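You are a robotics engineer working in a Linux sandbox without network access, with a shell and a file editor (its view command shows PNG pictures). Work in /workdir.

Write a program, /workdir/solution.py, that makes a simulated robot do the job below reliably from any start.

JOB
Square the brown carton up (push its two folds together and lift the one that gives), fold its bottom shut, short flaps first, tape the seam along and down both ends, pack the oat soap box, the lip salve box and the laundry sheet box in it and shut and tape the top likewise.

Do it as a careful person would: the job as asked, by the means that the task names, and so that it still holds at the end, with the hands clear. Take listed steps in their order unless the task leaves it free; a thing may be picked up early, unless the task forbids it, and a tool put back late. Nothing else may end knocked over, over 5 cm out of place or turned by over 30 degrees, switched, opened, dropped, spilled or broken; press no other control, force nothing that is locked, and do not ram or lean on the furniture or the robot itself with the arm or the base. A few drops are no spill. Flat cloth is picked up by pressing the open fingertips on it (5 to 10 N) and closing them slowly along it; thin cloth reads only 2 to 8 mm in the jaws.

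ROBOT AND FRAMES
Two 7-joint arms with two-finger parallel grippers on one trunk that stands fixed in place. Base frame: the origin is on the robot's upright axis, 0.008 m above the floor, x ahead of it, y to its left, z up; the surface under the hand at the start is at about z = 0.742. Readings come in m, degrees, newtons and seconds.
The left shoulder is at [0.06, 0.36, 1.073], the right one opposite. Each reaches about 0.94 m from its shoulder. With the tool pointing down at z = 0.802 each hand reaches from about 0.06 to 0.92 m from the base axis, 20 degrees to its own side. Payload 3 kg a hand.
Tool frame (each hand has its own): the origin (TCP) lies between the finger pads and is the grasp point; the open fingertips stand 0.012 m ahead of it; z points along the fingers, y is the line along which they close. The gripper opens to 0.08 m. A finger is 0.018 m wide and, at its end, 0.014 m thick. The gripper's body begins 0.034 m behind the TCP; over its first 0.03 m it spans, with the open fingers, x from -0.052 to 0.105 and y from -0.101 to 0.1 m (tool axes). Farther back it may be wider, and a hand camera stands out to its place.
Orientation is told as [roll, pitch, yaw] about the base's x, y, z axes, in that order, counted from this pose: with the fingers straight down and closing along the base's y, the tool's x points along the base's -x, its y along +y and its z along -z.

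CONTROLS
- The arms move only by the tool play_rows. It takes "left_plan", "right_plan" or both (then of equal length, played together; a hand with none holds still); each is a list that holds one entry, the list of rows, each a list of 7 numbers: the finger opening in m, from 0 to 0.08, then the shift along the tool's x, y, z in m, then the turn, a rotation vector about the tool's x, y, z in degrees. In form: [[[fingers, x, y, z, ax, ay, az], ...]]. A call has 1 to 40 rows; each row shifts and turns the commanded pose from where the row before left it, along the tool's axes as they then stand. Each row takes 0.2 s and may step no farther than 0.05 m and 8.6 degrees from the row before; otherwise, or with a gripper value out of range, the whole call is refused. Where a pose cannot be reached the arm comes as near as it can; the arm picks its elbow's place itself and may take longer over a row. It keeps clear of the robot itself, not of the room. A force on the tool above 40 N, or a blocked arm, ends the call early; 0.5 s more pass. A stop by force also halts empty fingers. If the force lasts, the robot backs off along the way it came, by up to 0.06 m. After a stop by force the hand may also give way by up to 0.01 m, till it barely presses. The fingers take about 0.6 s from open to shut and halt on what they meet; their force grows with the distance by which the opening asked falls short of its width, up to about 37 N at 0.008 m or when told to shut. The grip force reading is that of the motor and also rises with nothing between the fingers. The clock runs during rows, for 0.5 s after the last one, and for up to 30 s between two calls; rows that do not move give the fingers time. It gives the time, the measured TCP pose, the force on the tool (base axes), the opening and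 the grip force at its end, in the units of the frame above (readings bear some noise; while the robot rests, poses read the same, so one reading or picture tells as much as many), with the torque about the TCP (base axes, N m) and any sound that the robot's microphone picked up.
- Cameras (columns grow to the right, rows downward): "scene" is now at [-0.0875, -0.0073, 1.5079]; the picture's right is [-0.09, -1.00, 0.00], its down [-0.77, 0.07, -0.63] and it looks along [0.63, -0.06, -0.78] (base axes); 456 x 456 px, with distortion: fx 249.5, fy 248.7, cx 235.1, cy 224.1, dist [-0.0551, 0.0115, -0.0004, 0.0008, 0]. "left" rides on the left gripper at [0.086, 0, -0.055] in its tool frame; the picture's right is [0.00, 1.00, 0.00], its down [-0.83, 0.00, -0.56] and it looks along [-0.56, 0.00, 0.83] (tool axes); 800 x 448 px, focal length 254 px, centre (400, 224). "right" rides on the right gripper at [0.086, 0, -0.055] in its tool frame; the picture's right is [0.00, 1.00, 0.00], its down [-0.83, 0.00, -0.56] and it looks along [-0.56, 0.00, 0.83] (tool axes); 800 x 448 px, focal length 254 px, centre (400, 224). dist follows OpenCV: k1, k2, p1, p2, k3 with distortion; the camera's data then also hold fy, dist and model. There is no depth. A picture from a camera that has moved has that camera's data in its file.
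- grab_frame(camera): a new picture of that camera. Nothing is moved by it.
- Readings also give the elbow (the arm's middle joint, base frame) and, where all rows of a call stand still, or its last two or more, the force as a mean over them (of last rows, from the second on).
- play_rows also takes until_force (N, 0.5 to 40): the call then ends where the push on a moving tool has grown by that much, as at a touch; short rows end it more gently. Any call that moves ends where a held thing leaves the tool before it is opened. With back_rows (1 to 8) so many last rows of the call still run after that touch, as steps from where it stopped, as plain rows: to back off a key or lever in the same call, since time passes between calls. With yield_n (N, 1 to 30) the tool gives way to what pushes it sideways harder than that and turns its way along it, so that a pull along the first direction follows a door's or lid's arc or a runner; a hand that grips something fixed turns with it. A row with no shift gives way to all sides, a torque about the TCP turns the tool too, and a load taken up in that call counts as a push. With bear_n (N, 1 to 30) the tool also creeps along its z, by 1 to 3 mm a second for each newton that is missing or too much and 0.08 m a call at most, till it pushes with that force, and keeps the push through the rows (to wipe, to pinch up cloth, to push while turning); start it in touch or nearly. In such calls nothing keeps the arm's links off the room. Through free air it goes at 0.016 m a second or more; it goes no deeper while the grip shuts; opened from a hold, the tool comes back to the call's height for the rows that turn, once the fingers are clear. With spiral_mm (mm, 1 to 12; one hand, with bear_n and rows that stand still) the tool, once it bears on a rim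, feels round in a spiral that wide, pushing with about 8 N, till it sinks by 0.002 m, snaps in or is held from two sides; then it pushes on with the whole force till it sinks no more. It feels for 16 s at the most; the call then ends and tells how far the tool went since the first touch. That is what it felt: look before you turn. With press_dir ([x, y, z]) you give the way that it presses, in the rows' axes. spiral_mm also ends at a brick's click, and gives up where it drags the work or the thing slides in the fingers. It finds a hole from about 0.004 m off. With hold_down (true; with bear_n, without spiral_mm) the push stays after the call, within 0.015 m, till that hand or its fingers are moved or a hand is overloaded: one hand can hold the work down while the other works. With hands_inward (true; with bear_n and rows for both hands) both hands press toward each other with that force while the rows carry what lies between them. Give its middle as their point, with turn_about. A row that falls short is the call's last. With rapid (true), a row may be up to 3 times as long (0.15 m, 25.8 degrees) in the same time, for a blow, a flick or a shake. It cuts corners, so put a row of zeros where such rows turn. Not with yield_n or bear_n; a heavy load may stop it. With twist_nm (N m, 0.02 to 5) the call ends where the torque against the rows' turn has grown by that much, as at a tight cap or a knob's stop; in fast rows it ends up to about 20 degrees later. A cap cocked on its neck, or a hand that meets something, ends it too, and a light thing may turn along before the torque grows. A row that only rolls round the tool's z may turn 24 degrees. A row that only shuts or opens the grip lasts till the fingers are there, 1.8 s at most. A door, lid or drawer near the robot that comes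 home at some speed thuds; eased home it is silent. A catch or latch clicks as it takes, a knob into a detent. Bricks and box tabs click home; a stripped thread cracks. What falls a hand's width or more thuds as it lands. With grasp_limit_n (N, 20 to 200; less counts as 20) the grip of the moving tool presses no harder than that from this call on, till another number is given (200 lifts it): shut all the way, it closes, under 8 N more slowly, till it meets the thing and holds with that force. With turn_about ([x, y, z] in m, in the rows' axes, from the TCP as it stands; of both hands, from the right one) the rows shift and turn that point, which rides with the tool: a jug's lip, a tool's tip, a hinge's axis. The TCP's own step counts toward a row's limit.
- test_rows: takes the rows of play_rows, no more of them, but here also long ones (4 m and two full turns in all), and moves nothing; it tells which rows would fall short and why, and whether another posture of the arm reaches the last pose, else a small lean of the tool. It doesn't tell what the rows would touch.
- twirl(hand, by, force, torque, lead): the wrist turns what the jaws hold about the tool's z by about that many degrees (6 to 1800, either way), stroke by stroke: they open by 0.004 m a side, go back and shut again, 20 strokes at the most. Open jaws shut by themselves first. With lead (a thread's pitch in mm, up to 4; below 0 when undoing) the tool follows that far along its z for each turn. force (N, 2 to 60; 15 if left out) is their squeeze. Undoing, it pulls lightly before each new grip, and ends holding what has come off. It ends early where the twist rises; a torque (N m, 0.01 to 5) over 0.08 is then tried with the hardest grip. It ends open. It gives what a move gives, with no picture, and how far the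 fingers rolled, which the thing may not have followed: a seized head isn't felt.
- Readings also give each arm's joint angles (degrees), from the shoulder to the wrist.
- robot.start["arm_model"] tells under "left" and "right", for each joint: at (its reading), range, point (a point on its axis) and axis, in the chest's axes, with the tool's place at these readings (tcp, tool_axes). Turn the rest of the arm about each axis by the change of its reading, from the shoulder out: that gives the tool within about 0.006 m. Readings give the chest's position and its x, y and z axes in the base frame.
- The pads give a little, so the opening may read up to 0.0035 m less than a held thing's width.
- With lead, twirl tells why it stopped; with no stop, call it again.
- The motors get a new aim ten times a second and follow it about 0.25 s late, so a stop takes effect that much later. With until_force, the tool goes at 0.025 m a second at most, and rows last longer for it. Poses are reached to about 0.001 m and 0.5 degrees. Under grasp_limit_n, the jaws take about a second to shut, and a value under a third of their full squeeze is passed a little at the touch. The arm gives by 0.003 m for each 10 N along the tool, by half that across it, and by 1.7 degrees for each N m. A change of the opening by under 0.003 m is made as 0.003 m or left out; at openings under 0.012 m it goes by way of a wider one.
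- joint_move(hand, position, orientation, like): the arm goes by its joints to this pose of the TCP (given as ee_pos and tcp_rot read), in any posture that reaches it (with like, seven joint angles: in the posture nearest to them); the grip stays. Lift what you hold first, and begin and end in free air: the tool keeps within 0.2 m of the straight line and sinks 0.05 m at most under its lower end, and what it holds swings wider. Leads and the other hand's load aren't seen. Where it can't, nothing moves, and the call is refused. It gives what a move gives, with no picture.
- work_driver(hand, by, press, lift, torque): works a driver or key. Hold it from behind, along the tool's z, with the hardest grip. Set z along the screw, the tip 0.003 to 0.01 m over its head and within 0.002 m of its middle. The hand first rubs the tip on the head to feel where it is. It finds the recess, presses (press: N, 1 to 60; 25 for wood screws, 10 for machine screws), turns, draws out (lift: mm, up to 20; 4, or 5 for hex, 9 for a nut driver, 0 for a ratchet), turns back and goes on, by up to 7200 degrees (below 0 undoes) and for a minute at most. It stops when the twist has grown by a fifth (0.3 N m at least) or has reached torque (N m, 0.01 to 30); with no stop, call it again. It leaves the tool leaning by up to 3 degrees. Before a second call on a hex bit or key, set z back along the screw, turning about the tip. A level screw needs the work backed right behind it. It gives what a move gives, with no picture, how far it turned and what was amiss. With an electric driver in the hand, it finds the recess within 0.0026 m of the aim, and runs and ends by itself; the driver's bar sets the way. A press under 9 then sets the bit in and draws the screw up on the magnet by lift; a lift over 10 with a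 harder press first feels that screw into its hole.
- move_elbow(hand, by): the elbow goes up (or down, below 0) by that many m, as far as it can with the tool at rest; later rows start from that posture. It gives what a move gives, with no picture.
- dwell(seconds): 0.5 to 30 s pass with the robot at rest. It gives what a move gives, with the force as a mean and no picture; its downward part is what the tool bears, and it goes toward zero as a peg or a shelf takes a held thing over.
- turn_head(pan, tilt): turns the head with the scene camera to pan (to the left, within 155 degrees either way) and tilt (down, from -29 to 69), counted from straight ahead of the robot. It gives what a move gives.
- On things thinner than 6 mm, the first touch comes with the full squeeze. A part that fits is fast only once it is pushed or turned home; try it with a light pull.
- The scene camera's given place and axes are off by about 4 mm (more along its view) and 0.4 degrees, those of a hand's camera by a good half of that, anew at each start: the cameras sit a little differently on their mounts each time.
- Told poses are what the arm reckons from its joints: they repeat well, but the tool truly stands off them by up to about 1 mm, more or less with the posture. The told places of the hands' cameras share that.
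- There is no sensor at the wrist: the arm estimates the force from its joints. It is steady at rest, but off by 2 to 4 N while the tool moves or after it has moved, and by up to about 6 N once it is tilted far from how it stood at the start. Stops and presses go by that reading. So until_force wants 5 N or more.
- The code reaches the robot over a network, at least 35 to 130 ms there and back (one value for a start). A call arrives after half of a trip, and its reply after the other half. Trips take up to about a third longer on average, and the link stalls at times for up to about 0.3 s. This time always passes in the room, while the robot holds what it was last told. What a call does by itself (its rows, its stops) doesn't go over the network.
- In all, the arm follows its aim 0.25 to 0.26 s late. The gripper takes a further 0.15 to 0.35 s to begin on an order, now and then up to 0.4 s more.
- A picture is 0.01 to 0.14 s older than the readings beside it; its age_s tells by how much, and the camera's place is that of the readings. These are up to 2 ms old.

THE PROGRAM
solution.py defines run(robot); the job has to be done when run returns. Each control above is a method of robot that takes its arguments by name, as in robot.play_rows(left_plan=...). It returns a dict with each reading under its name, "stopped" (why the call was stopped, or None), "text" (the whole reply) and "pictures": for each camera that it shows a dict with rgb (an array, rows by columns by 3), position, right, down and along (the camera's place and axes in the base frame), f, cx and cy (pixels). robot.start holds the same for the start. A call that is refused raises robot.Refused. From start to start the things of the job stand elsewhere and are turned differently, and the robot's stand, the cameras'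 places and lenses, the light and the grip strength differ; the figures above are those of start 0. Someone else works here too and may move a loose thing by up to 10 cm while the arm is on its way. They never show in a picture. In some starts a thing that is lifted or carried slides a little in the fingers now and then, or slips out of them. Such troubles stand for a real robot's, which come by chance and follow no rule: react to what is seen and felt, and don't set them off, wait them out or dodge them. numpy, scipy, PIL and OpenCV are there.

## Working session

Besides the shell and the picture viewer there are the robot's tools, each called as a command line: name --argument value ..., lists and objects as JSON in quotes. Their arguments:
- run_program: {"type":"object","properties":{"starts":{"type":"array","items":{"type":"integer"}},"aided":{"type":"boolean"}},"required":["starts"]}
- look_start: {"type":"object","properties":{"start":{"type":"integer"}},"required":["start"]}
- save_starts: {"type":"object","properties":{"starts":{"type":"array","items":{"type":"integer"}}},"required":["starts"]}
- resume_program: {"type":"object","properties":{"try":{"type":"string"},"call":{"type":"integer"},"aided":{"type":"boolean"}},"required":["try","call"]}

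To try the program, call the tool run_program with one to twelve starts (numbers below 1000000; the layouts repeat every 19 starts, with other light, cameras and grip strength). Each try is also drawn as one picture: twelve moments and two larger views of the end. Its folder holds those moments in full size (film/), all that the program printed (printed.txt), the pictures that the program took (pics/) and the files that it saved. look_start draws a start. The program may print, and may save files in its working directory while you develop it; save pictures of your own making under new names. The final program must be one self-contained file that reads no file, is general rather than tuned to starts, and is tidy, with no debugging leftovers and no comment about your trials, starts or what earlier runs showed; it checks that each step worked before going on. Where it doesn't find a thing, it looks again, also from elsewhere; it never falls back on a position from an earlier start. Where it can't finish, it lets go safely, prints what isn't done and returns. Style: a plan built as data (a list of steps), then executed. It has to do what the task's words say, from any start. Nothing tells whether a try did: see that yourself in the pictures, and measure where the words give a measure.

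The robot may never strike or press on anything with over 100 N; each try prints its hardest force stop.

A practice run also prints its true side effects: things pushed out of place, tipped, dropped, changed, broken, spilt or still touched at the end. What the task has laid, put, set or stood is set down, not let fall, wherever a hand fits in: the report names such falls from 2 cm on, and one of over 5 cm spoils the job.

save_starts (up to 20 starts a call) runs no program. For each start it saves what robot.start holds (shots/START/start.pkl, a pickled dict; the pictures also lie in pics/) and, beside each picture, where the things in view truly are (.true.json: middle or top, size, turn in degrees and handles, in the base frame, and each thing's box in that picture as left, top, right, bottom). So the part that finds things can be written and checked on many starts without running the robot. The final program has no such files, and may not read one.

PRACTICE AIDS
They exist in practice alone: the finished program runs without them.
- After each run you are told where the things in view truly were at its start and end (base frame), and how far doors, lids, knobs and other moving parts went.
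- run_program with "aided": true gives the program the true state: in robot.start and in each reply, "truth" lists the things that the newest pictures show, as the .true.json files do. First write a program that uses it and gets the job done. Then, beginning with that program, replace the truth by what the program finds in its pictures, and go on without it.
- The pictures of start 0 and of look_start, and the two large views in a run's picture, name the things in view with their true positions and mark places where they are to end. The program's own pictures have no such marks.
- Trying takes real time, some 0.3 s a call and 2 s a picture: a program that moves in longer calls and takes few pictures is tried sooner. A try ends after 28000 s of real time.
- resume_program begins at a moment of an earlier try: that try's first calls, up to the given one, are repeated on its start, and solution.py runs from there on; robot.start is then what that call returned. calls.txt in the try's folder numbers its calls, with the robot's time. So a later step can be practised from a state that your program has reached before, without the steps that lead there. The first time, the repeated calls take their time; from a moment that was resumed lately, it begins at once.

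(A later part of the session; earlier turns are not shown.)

```bash
cd /workdir && ls && wc -l src/*.py && cat mk.py && cat src/a_base.py src/b_arms.py
```

```text
dev
ed.py
ev.sh
last.sh
lg.sh
m.png
m_r.png
m_scene.png
mk.py
mont.py
pic.sh
pics
runs
shots
show.py
sm.py
sm.sh
solution.py
src
src_042
src_046
src_049
src_057
start0
two.sh
  158 src/a_base.py
  227 src/b_arms.py
  325 src/c_things.py
  337 src/d_eyes.py
  183 src/e_plan.py
  586 src/f_steps.py
 1816 total
import sys,pickle,base64,glob
# mk.py mode [first last [run]]
mode=sys.argv[1]; first=int(sys.argv[2]) if len(sys.argv)>2 else 0; last=int(sys.argv[3]) if len(sys.argv)>3 else 99
R=lambda f:open('/workdir/'+f).read()
st='';call=0
if first:
    d=glob.glob('/workdir/runs/%s*'%sys.argv[4])[0]; b=open(d+'/state%02d.pkl'%first,'rb').read(); st=base64.b64encode(b).decode(); call=pickle.loads(b)['call']; print('resume',d.split('/')[-1],call)
import os
call=int(os.environ.get('CALL',call))
head='\nRETRY,FIRST,LAST,CALL0,STATE=%s,%d,%d,%d,%r\n'%(os.environ.get('RETRY','0'),first,last,call,st)
if mode=='truth': s=R('src/a_base.py')+R('src/b_arms.py')+R('src/c_things.py')+R('dev/truth_eyes.py')+R('src/f_steps.py')+head+R('dev/dbg.py')+R('dev/run_truth.py')
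else:
    s=''.join(open(f).read() for f in sorted(glob.glob('/workdir/src/*.py')))
    if mode=='dev': s+=head+R('dev/dbg.py')+(R(os.environ['X']) if 'X' in os.environ else '')+R('dev/run_dev.py')
open('/workdir/solution.py','w').write(s); compile(s,'solution.py','exec')
"""Squares up a flat carton, shuts and tapes its bottom, packs three boxes, shuts and tapes its top.

Lengths are in metres, angles in degrees, places in the base frame. PLAN, at the end, lists the steps.
"""
from contextlib import suppress
from dataclasses import dataclass, replace
from functools import partial
from heapq import heappop, heappush
from itertools import product
from typing import Callable, NamedTuple

import cv2
import numpy as np
from scipy import ndimage
from scipy.spatial.transform import Rotation

# ---------------------------------------------------------------- geometry

UP = np.array([0.0, 0.0, 1.0])
FINGERS_DOWN = np.diag([-1.0, 1.0, -1.0])


def sin(angle):
    return np.sin(np.radians(angle))


def cos(angle):
    return np.cos(np.radians(angle))


def norm(vector):
    return np.linalg.norm(vector, axis=-1)


def unit(vector):
    return vector / np.maximum(norm(vector), 1e-12)[..., None]


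def level(angle):
    """The level unit vector of this azimuth."""
    return np.array([cos(angle), sin(angle), 0.0])


def azimuth(vector):
    return np.degrees(np.arctan2(vector[1], vector[0]))


def wrap(angle, around=0.0, period=360.0):
    return (angle - around + period / 2) % period - period / 2 + around


def turn(axis, angle):
    return Rotation.from_rotvec(np.asarray(axis) * angle, degrees=True).as_matrix()


def turn_between(axes, other):
    """Rotation vector from one orientation to another, in the first one's axes."""
    return Rotation.from_matrix(axes.T @ other).as_rotvec(degrees=True)


def tool_axes(pointing, camera_side):
    z = unit(pointing)
    x = unit(camera_side - z * (camera_side @ z))
    return np.column_stack([x, np.cross(z, x), z])


def leaning(back, side, angle):
    """Tool axes of a hand that points against `back` and leans to `side`, its camera's side."""
    return tool_axes(-back * cos(angle) - side * sin(angle), side * cos(angle) - back * sin(angle))


def sweep(first, last, step):
    return np.linspace(first, last, int(np.ceil(abs(last - first) / step)) + 1)


class Pose(NamedTuple):
    """Place, orientation and finger opening of a hand."""
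    place: np.ndarray
    axes: np.ndarray
    opening: float

    def moved(self, shift):
        return self._replace(place=self.place + shift)

    def backed(self, distance):
        return self.moved(-distance * self.axes[:, 2])

    def opened(self, opening):
        return self._replace(opening=opening)


def tip_pose(point, axes, opening, normal):
    """The pose whose fingertips touch, at `point`, a surface with this normal."""
    return Pose(point + 0.009 * abs(axes[:, 0] @ normal) * normal - 0.012 * axes[:, 2], axes, opening)


def subdivide(start, goal, count):
    """Poses in even steps from `start` (left out) to `goal`."""
    spin = turn_between(start.axes, goal.axes)
    return [Pose(start.place + (goal.place - start.place) * share, start.axes @ turn(spin, share), goal.opening)
            for share in np.arange(1, count + 1) / count]


def steps_between(start, goal, shift, angle):
    needed = max(norm(goal.place - start.place) / shift, norm(turn_between(start.axes, goal.axes)) / angle)
    return max(1, int(np.ceil(needed - 1e-6)))


def tilt_and_yaw(axes):
    """Splits an orientation into a yaw with the fingers down and a tilt (rotation vector) after it."""
    tilt = unit(np.cross(-UP, axes[:, 2])) * np.degrees(np.arccos(np.clip(-axes[2, 2], -1, 1)))
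    return tilt, azimuth(-(turn(tilt, -1) @ axes)[:, 0])


# A shape is an array of blocks; a block is its middle and the three vectors from there to its faces.
CORNERS = np.array([(1, *signs) for signs in product((-1, 1), repeat=3)], float)


def within(shape, points):
    """Each point in the axes of each block, and the blocks' half sizes."""
    return (points - shape[:, :1]) @ unit(shape[:, 1:]).transpose(0, 2, 1), norm(shape[:, 1:])[:, None]


def outside(shape, points):
    """How far the nearest of the points stays outside the shape."""
    local, half = within(shape, points.reshape(-1, 3))
    return (np.abs(local) - half).max(-1).min()


def edge_points(shape, spacing):
    """Points along the blocks' edges: the block's index, the weights of its four rows, the edge's axis."""
    index, weights, axis = [], [], []
    for (i, block), k in product(enumerate(shape), (1, 2, 3)):
        count = max(1, round(2 * norm(block[k]) / spacing))
        along = np.repeat(CORNERS[CORNERS[:, k] > 0], count, 0)
        along[:, k] = np.tile((2 * np.arange(count) + 1) / count - 1, 4)
        weights.append(along)
        index += [i] * len(along)
        axis += [k] * len(along)
    return np.array(index), np.vstack(weights), np.array(axis)


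def points_of(shape, index, weights):
    return np.einsum("nk,nkd->nd", weights, shape[index])


def outline_points(shape):
    return points_of(shape, *edge_points(shape, 0.015)[:2])


def gap_between(shape, other):
    return min(outside(shape, outline_points(other)), outside(other, outline_points(shape)))


class Trouble(Exception):
    """A step did not go as it should."""


# ---------------------------------------------------------------- arms

HANDS = ("left", "right")
SHOULDER = {"left": np.array([0.06, 0.36, 1.073]), "right": np.array([0.06, -0.36, 1.073])}
OTHER = {"left": "right", "right": "left"}
ARM_THICKNESS = 0.115


def from_shoulder(hand, place):
    """The level vector from a shoulder to a place."""
    return (place - SHOULDER[hand]) * [1, 1, 0]


def raised(hand, pose, height):
    """The pose lifted to this height, and drawn in where the arm would get too long for that."""
    wrist = norm(from_shoulder(hand, pose.backed(0.21).place))
    rise = max(0.0, height - pose.place[2])
    return pose.moved(rise * UP - unit(from_shoulder(hand, pose.place)) * np.clip(wrist - 0.72, 0, rise / 3))


def hand_shape(pose):
    """Fingertips, finger links, palm, motor, the wrist's grip, wrist and, last, the camera."""
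    side = pose.opening / 2
    parts = [((0, sign * (side + 0.007), -0.002), (0.009, 0.007, 0.014)) for sign in (-1, 1)]
    parts += [((0, sign * (side + 0.017), -0.026), (0.011, 0.015, 0.012)) for sign in (-1, 1)]
    parts += [((0, 0, -0.07), (0.028, 0.102, 0.036)), ((-0.04, 0, -0.065), (0.012, 0.03, 0.018)),
              ((-0.055, 0, -0.13), (0.033, 0.03, 0.02)), ((0, 0, -0.2), (0.046, 0.046, 0.094)),
              ((0.087, 0, -0.075), (0.018, 0.024, 0.025))]
    return np.array([[pose.place + pose.axes @ middle, *(pose.axes * half).T] for middle, half in parts])


class Kinematics:
    """Model of one arm, to tell beforehand how far a path stays from the joints' ends."""

    def __init__(self, model, chest):
        self.zero = np.radians(model["at"])
        self.low, self.high = np.radians(model["range"]).T
        self.points = np.array(model["point"]) + chest
        self.axes = unit(np.array(model["axis"], float))
        self.tcp = np.array(model["tcp"]) + chest
        self.tool = Rotation.from_matrix(np.array(model["tool_axes"]).T).as_matrix()
        self.cross = np.array([np.cross(np.eye(3), axis) for axis in self.axes])

    def forward(self, joints):
        """Tool place and axes, joint points and joint axes for a batch of postures."""
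        spin, shift = np.tile(np.eye(3), (len(joints), 1, 1)), np.zeros((len(joints), 3))
        points, axes = [], []
        for i, cross in enumerate(self.cross):
            points.append(spin @ self.points[i] + shift)
            axes.append(spin @ self.axes[i])
            angle = (joints[:, i] - self.zero[i])[:, None, None]
            spin = spin @ (np.eye(3) + np.sin(angle) * cross + (1 - np.cos(angle)) * (cross @ cross))
            shift = points[-1] - spin @ self.points[i]
        return spin @ self.tcp + shift, spin @ self.tool, np.stack(points, 1), np.stack(axes, 1)

    def solve(self, pose, joints, rounds):
        """Brings a batch of postures to the pose; gives them and their margins (below 0: falls short)."""
        middle, half = (self.low + self.high) / 2, (self.high - self.low) / 2
        for remaining in range(rounds, -1, -1):
            place, tool, points, axes = self.forward(joints)
            twist = Rotation.from_matrix(pose.axes @ tool.transpose(0, 2, 1)).as_rotvec()
            error = np.hstack([pose.place - place, 0.3 * twist])[..., None]
            if not remaining:
                break
            transposed = np.concatenate([np.cross(axes, place[:, None] - points), 0.3 * axes], 2)
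            jacobian = transposed.transpose(0, 2, 1)
            ease = (-0.1 * (((joints - middle) / half) ** 5 + joints * np.eye(7)[2]) * (remaining > 3))[..., None]
            damped = jacobian @ transposed + 2e-4 * np.eye(6)
            step = (ease + transposed @ np.linalg.solve(damped, error - jacobian @ ease))[..., 0]
            step /= np.maximum(1, np.abs(step).max(1, keepdims=True) / 0.4)
            joints = np.clip(joints + step, self.low, self.high)
        miss = norm(error[..., 0])
        margin = np.degrees(np.minimum(joints - self.low, self.high - joints).min(1))
        bend = np.degrees(joints[:, 3])  # the elbow is to be neither straight nor folded, and above the work
        margin = np.min([margin, (bend - 30) * 0.6, 168 - bend, (points[:, 3, 2] - 1.0) * 300], 0)
        return joints, np.where(miss < 0.002, margin, -1000 * miss)

    def follow(self, path, joints=None):
        """The postures along a path and its least margin, from the given posture or else with the elbow up."""
        if joints is None:
            swing = azimuth(path[0].backed(0.2).place - self.points[0]) * self.axes[0, 2]
            seeds = [(swing, 20, 0, 110, roll, 60, spin) for roll in (0, -120, 120) for spin in (-150, -45, 60)]
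            joints, least = self.solve(path[0], np.radians(seeds), 30)
        else:
            joints, least = np.radians([joints]), np.full(1, np.inf)
        postures = [joints]
        for start, goal in zip(path, path[1:]):
            for pose in subdivide(start, goal, steps_between(start, goal, 0.05, 12)):
                joints, margin = self.solve(pose, joints, 7)
                least = np.minimum(least, margin)
            postures.append(joints)
        return np.array(postures)[:, np.argmax(least)], least.max()

    def margin(self, path, joints=None):
        return self.follow(path, joints)[1]

    def balls(self, postures):
        """For each posture, the middles of balls that fill the elbow and forearm, and of those that fill the hand."""
        place, tool, points, axes = self.forward(postures)
        back = axes[:, 4] * np.sign(self.axes[4] @ (self.points[3] - self.points[4]))
        inward = -axes[:, 5] * np.sign(self.axes[5, 1] * self.points[0, 1])
        arm = [points[:, 3] + aside * axes[:, 3] for aside in (-0.055, 0.055)]
        arm += [points[:, 5] + along * back + aside * inward for along, aside in ((0, 0), (0, 0.06), (0.1, 0.06), (0.2, 0.02), (0.3, 0))]
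        hand = [place + tool @ point for point in ((0, -0.05, -0.07), (0, 0.05, -0.07), (0.05, 0, -0.07), (0, 0, -0.16), (0, 0, -0.25))]
        return np.stack(arm, 1), np.stack(hand, 1)


def arm_gap(models, postures):
    """Least room between either arm and the other arm or its hand, the two going through their postures in step."""
    (left_arm, left_hand), (right_arm, right_hand) = (models[hand].balls(postures[hand]) for hand in HANDS)
    pairs = (left_arm, right_arm), (left_arm, right_hand), (left_hand, right_arm)
    return min(norm(left[:, :, None] - right[:, None]).min() for left, right in pairs) - ARM_THICKNESS


class Arms:
    """Moves the hands through poses given in the base frame."""

    def __init__(self, robot):
        self.robot = robot
        self.reading = robot.start
        chest = np.array(robot.start["chest position"])
        self.model = {hand: Kinematics(robot.start["arm_model"][hand], chest) for hand in HANDS}
        self.aim = {hand: self.pose(hand) for hand in HANDS}

    def pose(self, hand):
        axes = Rotation.from_euler("xyz", self.reading[hand + "_tcp_rot"], degrees=True).as_matrix()
        return Pose(np.array(self.reading[hand + "_ee_pos"]), axes @ FINGERS_DOWN, self.opening(hand))

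    def opening(self, hand):
        return float(np.clip(self.reading[hand + "_width"], 0, 0.08))

    def holds(self, hand, width):
        """Whether the shut fingers rest on something of this width."""
        return self.aim[hand].opening == 0 and max(0.0008, width - 0.005) < self.opening(hand) < width + 0.004

    def joints(self, hand):
        return self.reading[hand + "_joint angles"]

    def force(self, hand):
        return np.array(self.reading[hand + "_wrist_force"])

    def heard(self, sound):
        return any(line.startswith("heard") and sound in line for line in self.reading["text"].splitlines())

    def wait(self, seconds):
        self.reading = self.robot.dwell(seconds=seconds)

    def rows(self, hand, poses):
        rows = []
        for pose in poses:
            last, self.aim[hand] = self.aim[hand], pose
            shift = last.axes.T @ (pose.place - last.place)
            rows.append([float(pose.opening), *shift.tolist(), *turn_between(last.axes, pose.axes).tolist()])
        return rows

    def move(self, paths, step=0.04, angle=8.0, **options):
        """Moves hands in step through their poses; tells whether a touch that was asked for ended it."""
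        paths = {hand: path if isinstance(path, list) else [path] for hand, path in paths.items()}
        tracks = {hand: [self.aim[hand]] for hand in paths}
        for i in range(max(map(len, paths.values()))):
            goals = {hand: path[min(i, len(path) - 1)] for hand, path in paths.items()}
            count = max(steps_between(tracks[hand][-1], goals[hand], step, angle) for hand in paths)
            for hand in paths:
                tracks[hand] += subdivide(tracks[hand][-1], goals[hand], count)
        for first in range(1, max(map(len, tracks.values())), 40):
            plans = {hand + "_plan": [self.rows(hand, tracks[hand][first:first + 40])] for hand in paths}
            self.reading = self.robot.play_rows(**plans, **options)
            text, stopped = self.reading["text"], self.reading["stopped"]
            short = [hand for hand in paths if hand + " hand out of reach" in text]
            for hand in paths if stopped else short:
                self.aim[hand] = self.pose(hand).opened(self.aim[hand].opening)
            if stopped and "as was asked" in stopped:
                return True
            if stopped or short:
                raise Trouble(stopped or f"the {short[0]} hand could not reach its pose")
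        return False

    def shift(self, shifts, **options):
        return self.move({hand: self.aim[hand].moved(shift) for hand, shift in shifts.items()}, **options)

    def grip(self, hand, opening, **options):
        self.move({hand: self.aim[hand].opened(opening)}, **options)
        return self.opening(hand)

    def route(self, hand, goal, height):
        """Way to a pose: up to `height`, across with the wrist turned the way that it can go, and down."""
        start = self.aim[hand]
        first, last = raised(hand, start, height), raised(hand, goal, height)
        (tilt, yaw), (end_tilt, end_yaw) = tilt_and_yaw(start.axes), tilt_and_yaw(goal.axes)
        short_way = wrap(end_yaw - yaw)
        routes = [[first, *(Pose(first.place + (last.place - first.place) * share,
                                 turn(tilt + (end_tilt - tilt) * share, 1) @ turn(UP, yaw + spin * share) @ FINGERS_DOWN,
                                 goal.opening) for share in np.linspace(0, 1, 7)[1:]), goal]
                  for spin in (short_way, short_way - np.copysign(360, short_way))]
        return max(routes, key=lambda path: self.model[hand].margin([start, *path], self.joints(hand)))

    def carry(self, hand, goal, height):
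        self.move({hand: self.route(hand, goal, height)})

    def swing(self, hand, goal, posture):
        """Goes by the joints, which, unlike rows, leaves the elbow no room to drift."""
        angles = Rotation.from_matrix(goal.axes @ FINGERS_DOWN).as_euler("xyz", degrees=True)
        try:
            self.reading = self.robot.joint_move(hand=hand, position=goal.place.tolist(), orientation=angles.tolist(),
                                                 like=np.degrees(posture).tolist())
        except self.robot.Refused:
            return self.carry(hand, goal, 0)
        stopped = self.reading["stopped"]
        self.aim[hand] = (self.pose(hand) if stopped else goal).opened(self.aim[hand].opening)
        if stopped:
            raise Trouble(stopped)

    def travel(self, goals, height):
        """Takes empty hands up to `height`, across, first the one that makes way for the other, and down."""
        goals = {hand: goal for hand, goal in goals.items() if steps_between(self.aim[hand], goal, 0.001, 0.5) > 1}
        if any(self.aim[hand].place[2] < height for hand in goals):
            self.move({hand: raised(hand, self.aim[hand], height) for hand in goals})
        above = {hand: raised(hand, goal, height) for hand, goal in goals.items()}
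        now = {hand: np.radians([self.joints(hand)]) for hand in HANDS}
        ways = {hand: np.linspace(now[hand][0], self.model[hand].follow([goals[hand], above[hand]])[0][-1], 5)[1:]
                for hand in goals}
        for hand in sorted(goals, key=lambda hand: -arm_gap(self.model, {**now, hand: ways[hand]})):
            self.swing(hand, above[hand], ways[hand][-1])
        if any(goal.place[2] < height or goal.opening != self.aim[hand].opening for hand, goal in goals.items()):
            self.move(goals)
```

```bash
cd /workdir && cat src/c_things.py src/e_plan.py
```

```text
# ---------------------------------------------------------------- the things of the job

CARD = 0.0036
HALF_LENGTH, HALF_WIDTH = 0.11, 0.0747  # the carton's inside
END = HALF_LENGTH + CARD
FLAP = 0.076
UNFOLDED, SPREAD, SHUT = (0, 0, 0, 0), (0, 0, -60, -60), (90, 90, 90, 90)
FLAT = 2.0  # the angle between the walls of the flat carton
FLAT_TOP = 2 * CARD + 2 * HALF_WIDTH * sin(FLAT)
LONG_HINGE, SHORT_HINGE = 0.051, 0.0465  # from the walls' middle
TRAY_SIZE, TRAY_FLOOR = (0.26, 0.17, 0.01), 0.004
HANDLE_WIDTH = 0.022
GUN_RESTS = {0: (0, 0.029), 90: (6.6, 0.024), 180: (2, 0.028), 270: (21.5, 0.052)}  # by roll: pitch, height of the grip
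ROLLER = np.array([-0.179, -0.033, 0.0])  # the tape gun's roller, in the axes of the hand that holds it
ROLLER_RADIUS, SIDE_PLATE = 0.012, 0.031  # from the roller's middle
TAB = (0.01, 0.029, 0.0465)  # so far below the lid the roller presses the tape onto the end walls
PAD_LEAN = 14  # fingers that lean more than this meet the card with their slippery shells, not their pads


class Colour(NamedTuple):
    """Hue, saturation and brightness, each as the four corners of a trapezoid."""
    hue: tuple
    saturation: tuple
    value: tuple = (0.05, 0.25, 1.0, 1.1)


BROWN = Colour((8, 20, 38, 50), (0.2, 0.5, 1.0, 1.1))
RED = Colour((-24, -12, 12, 19), (0.45, 0.62, 1.0, 1.1))
YELLOW = Colour((32, 42, 58, 68), (0.35, 0.7, 1.0, 1.1))
PINK = Colour((-55, -40, 2, 16), (0.15, 0.3, 0.52, 0.66))
BLUE = Colour((190, 205, 238, 255), (0.15, 0.42, 1.0, 1.1))
DARK = Colour((-181, -180, 180, 181), (-0.1, 0.0, 1.0, 1.1), (-0.1, 0.0, 0.12, 0.45))
GUN = "tape gun"
BOXES = {"oat soap box": ((0.088, 0.055, 0.032), YELLOW),
         "lip salve box": ((0.075, 0.050, 0.022), PINK),
         "laundry sheet box": ((0.105, 0.052, 0.030), BLUE)}


@dataclass(frozen=True)
class Thing:
    """Something on the table: the point under it and the azimuth of its `ahead` axis."""
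    foot: np.ndarray
    heading: float

    @property
    def ahead(self):
        return level(self.heading)

    @property
    def right(self):
        return level(self.heading - 90)

    def point(self, right=0.0, ahead=0.0, up=0.0):
        return self.foot + right * self.right + ahead * self.ahead + up * UP

    def block(self, middle, size, twist=0):
        axes = np.array([level(self.heading + twist - 90), level(self.heading + twist), UP])
        return [self.point(*middle), *(axes * np.array(size)[:, None] / 2)]

    def near(self, other):
        return norm((self.foot - other.foot)[:2]) < 0.006 and abs(wrap(self.heading - other.heading)) < 3

    def varied(self, change):
        """The thing moved by x, y, z and turned."""
        return replace(self, foot=self.foot + change[:3], heading=self.heading + change[3])


@dataclass(frozen=True)
class Box(Thing):
    size: tuple  # along `ahead`, along `right`, upward
    name: str = None

    @property
    def colour(self):
        return BOXES[self.name][1]

    def shape(self):
        length, width, height = self.size
        return np.array([self.block((0, 0, height / 2), (width, length, height))])

    def paint(self):
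        """The parts that have its colour: a stripe on each side of the label."""
        length, width, height = self.size
        return np.array([self.block((side * width, 0, 0.85 * height), (0.3 * width, length, 0.3 * height))
                         for side in (-0.35, 0.35)])

    def headroom(self):
        """The space that a hand passes through to take it."""
        return np.array([self.block((0, 0, 0.17), (0.21, 0.12, 0.28))])


@dataclass(frozen=True)
class Gun(Thing):
    """`foot` is under the place where it is gripped, `ahead` is toward the roller."""
    roll: int = 0  # about its handle, from lying on its side plate
    colour = RED

    def posed(self, *blocks):
        pitch, height = GUN_RESTS[self.roll]
        spin, middles = turn(self.right, pitch) @ turn(self.ahead, self.roll), np.eye(4, 1)
        return (np.array(blocks) - middles * self.foot) @ spin.T + middles * self.point(up=height)

    def shape(self):
        """Its handle, its reel of tape and, unless it lies on that, its side plate."""
        reel = [self.block((-0.026, 0.075, 0), (0.108, 0.029, 0.048), twist) for twist in range(0, 180, 30)]
        plate = [self.block((right, ahead, -0.0275), (width, length, 0.003), twist) for right, ahead, width, length, twist in
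                 ((-0.012, 0.056, 0.056, 0.12, 0), (0.006, 0.072, 0.034, 0.15, -5), (0.001, 0.131, 0.036, 0.085, -42))
                 if self.roll]
        return self.posed(self.block((0, -0.051, 0), (0.021, 0.128, 0.031 if self.roll % 180 else 0.026)), *reel, *plate)

    def paint(self):
        hub = [self.block((-0.026, 0.075, 0.025), (0.064, 0.027, 0.002), twist) for twist in range(0, 180, 45)]
        return self.shape()[:1] if self.roll else np.vstack([self.shape()[:1], self.posed(*hub)])

    def headroom(self):
        return np.array([self.block((0, 0, 0.18), (0.21, 0.07, 0.26)), self.block((0, -0.01, 0.19), (0.1, 0.2, 0.24))])

    def nose(self):
        return self.posed(self.block((0.01, 0.155, 0), (0.03, 0.09, 0.058), -45))


@dataclass(frozen=True)
class Carton(Thing):
    """Its long walls run along `right`. Lying, its bottom flaps point against `ahead`."""
    stance: str  # "lying" on a long wall, "inverted" or "upright"
    corner: float = 90.0  # angle between the walls
    flaps: tuple = UNFOLDED  # the upper ones, folded inward: left, right, near, far
    colour = BROWN

    @property
    def middle(self):
        """Height of the walls' middle when it stands."""
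        return LONG_HINGE + (FLAP if self.stance == "inverted" else CARD / 2)

    @property
    def lid(self):
        """Height of the shut flaps' upper face."""
        return self.middle + LONG_HINGE + CARD / 2

    def middle_point(self):
        if self.stance == "lying":
            return self.point(HALF_WIDTH * cos(self.corner), 0, CARD + HALF_WIDTH * sin(self.corner))
        return self.point(up=self.middle)

    def shape(self):
        """For each side its wall, its upper and its lower flap."""
        u, centre = self.right, self.middle_point()
        tube, across = (-self.ahead, UP) if self.stance == "lying" else (UP, self.ahead)
        short, end = u * cos(self.corner) + across * sin(self.corner), u * sin(self.corner) - across * cos(self.corner)
        sides = [(sign * HALF_LENGTH * u, sign * end, HALF_WIDTH * short, SHORT_HINGE) for sign in (-1, 1)]
        sides += [(sign * HALF_WIDTH * short, sign * across, HALF_LENGTH * u, LONG_HINGE) for sign in (-1, 1)]
        blocks = []
        for (offset, out, span, hinge), upper in zip(sides, self.flaps):
            wall = centre + offset + CARD / 2 * out
            blocks.append([wall, span, hinge * tube, CARD / 2 * out])
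            for way, angle in ((tube, upper), (-tube, 90 if self.stance == "upright" else 0)):
                half = FLAP / 2 * (way * cos(angle) - out * sin(angle))
                blocks.append([wall + hinge * way + half, span, half, CARD / 2 * (out * cos(angle) + way * sin(angle))])
        return np.array(blocks)

    paint = shape

    def bulk(self):
        """One block round it all."""
        axes = np.array([self.right, self.ahead, UP])
        corners = (CORNERS @ self.shape() - self.foot) @ axes.T
        low, high = corners.min((0, 1)), corners.max((0, 1))
        return np.array([self.block((low + high) / 2, high - low)])

    def varied(self, change):
        """Further entries of `change` are for the corner and the flaps."""
        return replace(super().varied(change), corner=self.corner + change[4], flaps=tuple(self.flaps + change[5:]))


# ---------------------------------------------------------------- poses of the hands at these things

def drag_pose(carton, depth):
    """The right hand's pads on the middle of the flat carton."""
    return tip_pose(carton.point(HALF_WIDTH, up=FLAT_TOP - depth), turn(UP, carton.heading) @ FINGERS_DOWN, 0.08, UP)


def stop_pose(carton, corner, press):
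    """The left fingertips at the lying carton's left fold; as the wall rises, they climb it and lean away from it."""
    height = np.interp(corner, [40, 80], [0.0032, 0.058])
    wall = max(0.0, height - CARD - CARD * cos(corner)) * cos(corner) / sin(corner) - CARD * sin(corner)
    axes = leaning(UP, -carton.right, max(8, corner - 50))
    return Pose(carton.point(-HALF_LENGTH + wall + press, up=height) - axes @ [-0.009, 0, 0.012], axes, 0.06)


def lift_pose(carton, corner, press):
    """The edges of the right fingertips in the crease of the right fold."""
    crease = carton.point(HALF_LENGTH, up=CARD) + turn(-carton.ahead, corner) @ (
        (2 * HALF_WIDTH - press) * carton.right - 0.001 * UP)
    axes = leaning(UP, -carton.right, -12)
    return Pose(crease - axes @ [0.009, 0, 0.012], axes, 0.05)


def fold_poses(carton, corner, press):
    return {"left": stop_pose(carton, corner, press), "right": lift_pose(carton, corner, press)}


def cradle_pose(carton, corner, press):
    """The right hand astride the raised fold: one finger beside it, the other bearing on the top by `press`."""
    lean, opening = 20, 0.055
    overlap = opening * sin(lean) - CARD - CARD * cos(corner)
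    fold = carton.point(HALF_LENGTH + 2 * HALF_WIDTH * cos(corner) + CARD * sin(corner), 0,
                        2 * CARD + 2 * HALF_WIDTH * sin(corner))
    tip = fold - overlap * min(sin(lean) / cos(lean), cos(corner) / sin(corner)) * carton.right - (opening * sin(lean) + press) * UP
    axes = turn(carton.ahead, lean) @ turn(UP, carton.heading) @ FINGERS_DOWN
    return Pose(tip + axes @ [0, opening / 2, -0.012], axes, opening)


def stand_up_path(carton, spot):
    """Left hand pinching the lying carton's upper bottom flap, then tipping it up onto `spot`."""
    u, v = carton.right, carton.ahead
    half_wall = HALF_WIDTH * (u * cos(carton.corner) + UP * sin(carton.corner))
    middle = carton.point(up=CARD) + half_wall
    grip = half_wall + CARD / 2 * UP - (LONG_HINGE + 0.058) * v - 0.04 * u
    slant = np.interp(carton.heading, [-20, 15], [0, 18])
    axes = tool_axes(v * cos(slant) + u * sin(slant), -u)
    path = [Pose(middle + grip, axes, 0.0)]
    for tip in sweep(0, 90, 10):
        spin = turn(UP, (spot.heading - carton.heading) * (tip / 90) ** 2) @ turn(-u, tip)
        place = middle + (spot.foot - middle) * [1, 1, 0] * sin(tip)
        rise = (middle - carton.foot)[2] * (cos(tip) - 1) + (LONG_HINGE + FLAP) * sin(tip) + 0.045
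        path.append(Pose(place + rise * UP + spin @ grip, spin @ axes, 0.0))
    return path + [path[-1].moved(-0.044 * UP)]


def short_flap_poses(carton, angles, gap=0.0):
    """Each hand's inner finger on the outside of its short flap, the two folded by these angles."""
    leans = np.interp(angles[0], [110, 140], [28, 12]), np.interp(angles[1], [30, 90], [-10, 0])
    poses = {}
    for hand, out, angle, lean in zip(HANDS, (-carton.right, carton.right), angles, leans):
        axes = tool_axes(-UP * cos(lean) - out * sin(lean), np.cross(out, UP))
        inward = UP * sin(lean) - out * cos(lean)
        along, normal = UP * cos(angle) - out * sin(angle), out * cos(angle) + UP * sin(angle)
        tip = (carton.point(up=carton.middle + SHORT_HINGE) + HALF_LENGTH * out
               + np.interp(angle, [0, 60], [0.062, 0.04]) * along
               + (CARD / 2 + gap + 0.007 * abs(inward @ normal)) * normal)
        poses[hand] = Pose(tip - 0.047 * inward - 0.012 * axes[:, 2], axes, 0.08)
    return poses


def long_flap_poses(carton, angle, face=1, beyond=0.0):
    """Both hands' fingertips on the outer (face 1) or inner (face -1) side of the long flaps."""
    poses = {}
    lean = np.interp(angle, [-60, 0], [35, 28]) if face > 0 else 18
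    radius = beyond + (np.interp(angle, [-50, 0, 45, 90], [0.06, 0.055, 0.055, 0.045]) if face > 0 else 0.056)
    for hand, out in (("left", carton.ahead), ("right", -carton.ahead)):
        along, normal = UP * cos(angle) - out * sin(angle), face * (out * cos(angle) + UP * sin(angle))
        hinge = carton.point(up=carton.middle + LONG_HINGE) + (HALF_WIDTH + CARD / 2) * out
        poses[hand] = tip_pose(hinge + radius * along + CARD / 2 * normal, leaning(UP, out, lean), 0.07, normal)
    return poses


def slide_poses(carton, press):
    """Fingertips on both long walls, to slide and turn the carton on the table."""
    return {hand: tip_pose(carton.point(up=carton.middle) + (HALF_WIDTH + CARD - press) * out,
                           leaning(UP, out, 38), 0.08, out)
            for hand, out in (("left", carton.ahead), ("right", -carton.ahead))}


def roll_poses(carton, height, press, roll):
    """Pads pressing on the long walls: the right hand rolls the carton, the left one is its pivot."""
    v = carton.ahead
    reach = HALF_WIDTH + CARD - press
    rolled = leaning(-v, turn(v, roll) @ -UP, -PAD_LEAN * cos(roll))
    return {"left": tip_pose(carton.point(0, reach, height - 0.007), leaning(v, UP, PAD_LEAN), 0.0, v),
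            "right": tip_pose(carton.point(0, -reach, height), rolled, 0.08, -v)}


def straddle_pose(carton, depth):
    """Left hand with a finger on each long flap, near the end where the tape comes last."""
    return tip_pose(carton.point(-0.07, up=carton.lid - depth), leaning(UP, carton.right, -25), 0.07, UP)


def steady_pose(carton, depth, lean):
    """Left hand on the far flap's outer part, out of the gun's way."""
    return tip_pose(carton.point(0, 0.058, carton.lid - depth), leaning(UP, carton.ahead, lean), 0.08, UP)


def gun_grip_pose(gun):
    return Pose(gun.point(0, -0.028 * (gun.roll == 180), GUN_RESTS[gun.roll][1]), turn(UP, gun.heading) @ FINGERS_DOWN, 0.0)


def gun_stand_pose(gun):
    """The hand that took the gun with its side plate up, now holding it with the reel's rim over the table."""
    return Pose(gun.point(up=0.135), turn(gun.right, -21) @ turn(gun.ahead, 80) @ gun_grip_pose(gun).axes, 0.0)


def roller_pose(carton, along, height, pitch):
    """Right hand with the gun's roller in the seam's plane, `height` over the lid, the handle raised by `pitch`."""
    axes = tool_axes(carton.ahead, UP * sin(pitch) - carton.right * cos(pitch))
    return Pose(carton.point(along, up=carton.lid + height) - axes @ ROLLER, axes, 0.0)


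def gun_approach(carton):
    """The gun's way to the far end. It may have sagged in the fingers: its side plate, swung onto the long wall, rights it."""
    wall = HALF_WIDTH + CARD + SIDE_PLATE
    stations = ((0.08, wall, 0.04), (0.08, wall + 0.01, 0.04), (END + 0.035, wall + 0.01, 0.04),
                (END + 0.035, 0, TAB[-1]), (END + 0.02, 0, TAB[-1]))
    poses = [roller_pose(carton, along, -down, 80).moved(-aside * carton.ahead) for along, aside, down in stations]
    swung = poses[1]._replace(axes=turn(carton.right, -20) @ poses[1].axes)
    return [swung.moved(0.04 * UP - 0.03 * carton.ahead), swung, *poses]


def box_pose(box, side, opening=0.0):
    """A hand at the box's top, tilted so that its camera, to `side` along the box, clears the carton's rim."""
    return Pose(box.point(0, side * 0.004, box.size[2] - 0.002), leaning(UP, side * box.ahead, -18), opening)


def view_pose(target, side, distance, height):
    """Puts a hand's camera `distance` to this side of the target, which it then sees clear of its fingers."""
    eye = np.append((target + distance * level(side))[:2], height)
    lean = np.degrees(np.arctan2(distance, height - target[2])) - 20
    axes = leaning(UP, level(side), lean)
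    return Pose(eye - axes @ [0.086, 0, -0.055], axes, 0.08)


def together(poses):
    """Turns a list of poses for both hands into a path for each."""
    return {hand: [pair[hand] for pair in poses] for hand in HANDS}


# ---------------------------------------------------------------- choosing places and ways

ENOUGH = 15  # a margin, in degrees at the joints, beyond which more is no better; room is scaled to match
SECOND_BEST = 10  # the margin given to a place that will do for now, but calls for another slide later
WORK_DEPTH = 0.4  # the work keeps to this strip along the table's near edge
SWEET_SPOT = np.array([0.61, -0.13, 0.75])  # where the two arms work together most easily


def choose(options, margins, favour=0):
    """The first option whose least margin is enough, else the best one; `favour` is granted to the very first."""
    queue = [(-ENOUGH, rank, iter(margins(option)), option) for rank, option in enumerate(options)]
    while True:
        bound, rank, rest, option = heappop(queue)
        margin = next(rest, None)
        if margin is None:
            return option
        heappush(queue, (max(bound, -margin - favour * (rank == 0)), rank, rest, option))


class Room:
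    """Tells the margins of moves: to the things on the table, to its edge and to the ends of the arms' reach."""

    def __init__(self, models, edge, tray, gun, *boxes):
        self.models, self.edge, self.gun, self.boxes = models, edge, gun, boxes
        shoulders = [[shoulder, *np.diag([0.13, 0.13, 0.3])] for shoulder in SHOULDER.values()]
        self.things = np.vstack([shoulders, gun.nose(), *(thing.shape() for thing in (tray, gun, *boxes))])
        self.points = outline_points(self.things)

    def gap(self, shape):
        corners = CORNERS @ shape
        inside = WORK_DEPTH - (corners - self.edge.foot) @ (self.edge.ahead - 0.45 * UP)
        return min(inside.min(), outside(shape, self.points), outside(self.things, corners))

    def footing(self, carton, overhang=0.02, needed=0.01):
        bulk = carton.bulk()
        behind = ((CORNERS @ bulk - self.edge.foot) @ self.edge.ahead).min()
        return ENOUGH * min(self.gap(bulk), behind + overhang) / needed

    def margins(self, moves):
        """A move is a path for one hand, or for both in step."""
        for move in moves:
            yield ENOUGH * min(self.gap(hand_shape(pose)) for path in move.values() for pose in path) / 0.006
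        for move in moves:
            postures = {}
            for hand, path in move.items():
                postures[hand], margin = self.models[hand].follow(path)
                yield margin
            if len(move) == 2:
                yield ENOUGH * arm_gap(self.models, postures) / 0.03


def headroom(thing, carton):
    """The margin between the carton and a hand that takes the thing."""
    return ENOUGH * gap_between(carton.bulk(), thing.headroom()) / 0.01


def squaring(room, carton):
    cradled = [{"left": stop_pose(carton, corner, 0), "right": cradle_pose(carton, corner, 0)} for corner in (22, 60, 88)]
    return room.margins([together([fold_poses(carton, corner, press) for corner, press in ((2, -0.012), (20, 0), (70, 0))]),
                         together(cradled), {"right": [cradle_pose(carton, 133, 0)]}])


def standing(room, carton, spot, stages=None):
    path = stand_up_path(carton, spot)
    return room.margins([{"left": [path[0].backed(0.05), *path[1::3], path[-1]][:stages]}])


def folding_short(room, carton):
    above = {hand: pose.moved(0.1 * UP) for hand, pose in short_flap_poses(carton, (0, 0), 0.02).items()}
    return room.margins([together([above, *(short_flap_poses(carton, (angle, angle)) for angle in (0, 90, 147))])])


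def folding_long(room, carton):
    first = min(carton.flaps[2:]) - 25
    return room.margins([together([long_flap_poses(carton, first, 1, 0.045), long_flap_poses(carton, 95)])])


def taping(room, carton):
    stroke = [(END, 0.012, 80), (0.06, 0.01, 80), (-0.02, 0.01, 66), (-END, 0.01, 45), (-END - 0.015, -0.03, 23)]
    poses = [roller_pose(carton, *station) for station in stroke]
    steady = [steady_pose(carton, 0, lean) for lean in (28, 28, PAD_LEAN, PAD_LEAN)]
    yield headroom(room.gun, carton) / 2
    yield from room.margins([{"right": gun_approach(carton)[1::2] + poses[:2], "left": [straddle_pose(carton, 0)]},
                             {"right": poses[1:], "left": steady}])


def rolling(room, carton):
    rolls = [roll_poses(carton, 0.18, 0, roll) for roll in sweep(0, 180, 45)]
    return room.margins([together([roll_poses(carton, 0.102, -0.02, 0), *rolls,
                                   roll_poses(carton, 0.078, 0, 180), roll_poses(carton, 0.078, -0.02, 180)])])


def packing_hand(box, carton):
    """The hand that has less far to reach, and how far that is."""
    reach, hand = min((max(norm(from_shoulder(hand, thing.foot)) for thing in (box, carton)), hand) for hand in HANDS)
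    return hand, reach


def easiest_grip(model, box, carton, skews=(0,)):
    """The best of the ways to hold a box, and its margin. Fingers that close askew turn the box into line."""
    def margins(pose):
        postures, margin = model.follow([pose, pose.moved(0.2 * UP)])
        wrist_room = norm(model.balls(postures)[0][0, :, None] - outline_points(carton.shape())).min() - ARM_THICKNESS / 2
        return [min(margin, np.interp(wrist_room, [-0.005, 0.012], [SECOND_BEST, ENOUGH]))]

    pose = choose([box_pose(replace(box, heading=box.heading + skew), side)
                   for skew in skews for side in sorted((-1, 1), key=lambda side: side * box.ahead[0])], margins)
    return pose, margins(pose)[0]


def packing(room, carton):
    """For the first of the boxes that are left; it is a lesser matter if the flaps hang over the others."""
    spread, (box, *later) = replace(carton, flaps=SPREAD), room.boxes
    hand, reach = packing_hand(box, carton)
    yield ENOUGH * (0.82 - reach) / 0.03
    yield min([headroom(box, spread), *(max(headroom(other, spread), SECOND_BEST) for other in later)])
    yield from room.margins([together([long_flap_poses(carton, angle, -1) for angle in (10, -105)])])
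    yield from folding_long(room, spread)
    yield easiest_grip(room.models[hand], replace(box, foot=carton.foot, heading=carton.heading), spread)[1]


def slide_way(carton, before, heading, after, step):
    """Straight, turning and straight again: both at once would let the carton drift between the hands."""
    pivot = carton.point(ahead=before)
    turning = [replace(carton, foot=pivot, heading=angle) for angle in sweep(carton.heading, heading, step)]
    return [carton, *turning, replace(turning[-1], foot=turning[-1].point(ahead=after))]


def plan_drag(room, carton):
    """The flat carton's way to where it leaves both hands room within their reach; none where it lies well."""
    def margins(way):
        if way:
            yield room.footing(way[0], 0.06, 0.004)
            yield room.footing(way[1], 0.06)
            yield from room.margins([{"right": [drag_pose(place, 0) for place in (carton, *way)]}])
        squared = replace((carton, *way)[-1], corner=90)
        yield room.footing(squared.varied(np.append(-0.04 * squared.right, np.zeros(6))), 0.06)
        yield from squaring(room, squared)
        yield from standing(room, squared, squared, 3)

    def placed(right, ahead, angle):
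        heading = carton.heading + angle
        return replace(carton, heading=heading, foot=carton.point(HALF_WIDTH + right, ahead) + HALF_WIDTH * level(heading + 90))

    steps = np.arange(-0.15, 0.16, 0.025)
    changes = sorted(product(steps, steps, range(-24, 25, 12)), key=lambda change: norm(np.multiply(change, [1, 1, 0.006])))
    ways = [(placed(0, ahead, angle / 2), placed(right, ahead, angle)) for right, ahead, angle in changes[1:]]
    return choose([(), *ways], margins, favour=4)


def plan_spot(room, carton):
    """Where to stand the squared carton up."""
    def margins(spot):
        yield room.footing(spot, needed=0.02)
        yield from standing(room, carton, spot)
        yield from folding_long(room, spot)
        yield from (max(margin, SECOND_BEST) for margin in folding_short(room, spot))

    sideways = (SWEET_SPOT - room.edge.foot) @ room.edge.right + np.arange(-0.18, 0.19, 0.03)
    spots = [Carton(room.edge.point(right, ahead), heading, "inverted")
             for heading, ahead, right in product((70, 60, 80, 50, 90), np.arange(0.14, 0.23, 0.02), sideways)]
    return choose(sorted(spots, key=lambda spot: norm((spot.foot - SWEET_SPOT)[:2])), margins)


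def plan_slide(room, carton, chore):
    """The shortest slide to a place that suits the chore; none where its present place does."""
    def margins(slide):
        if not slide:  # however poor the place, a slide that runs into something is worse
            yield max(-ENOUGH / 2, min(room.footing(replace(carton, flaps=UNFOLDED), needed=0.005), *chore(room, carton)))
            return
        way = slide_way(replace(carton, flaps=UNFOLDED), *slide, 25)
        yield room.footing(way[-1])
        for place in way[1:-1]:
            yield room.footing(place, needed=0.005)
        yield from chore(room, way[-1])
        yield from room.margins([together([slide_poses(place, -0.02) for place in way])])

    steps = np.arange(-0.16, 0.17, 0.04)
    slides = sorted(product(steps, range(40, 135, 10), steps),
                    key=lambda slide: abs(slide[0]) + abs(slide[2]) + 0.002 * abs(slide[1] - carton.heading))
    return choose([(), *slides], margins, favour=ENOUGH - SECOND_BEST)
```

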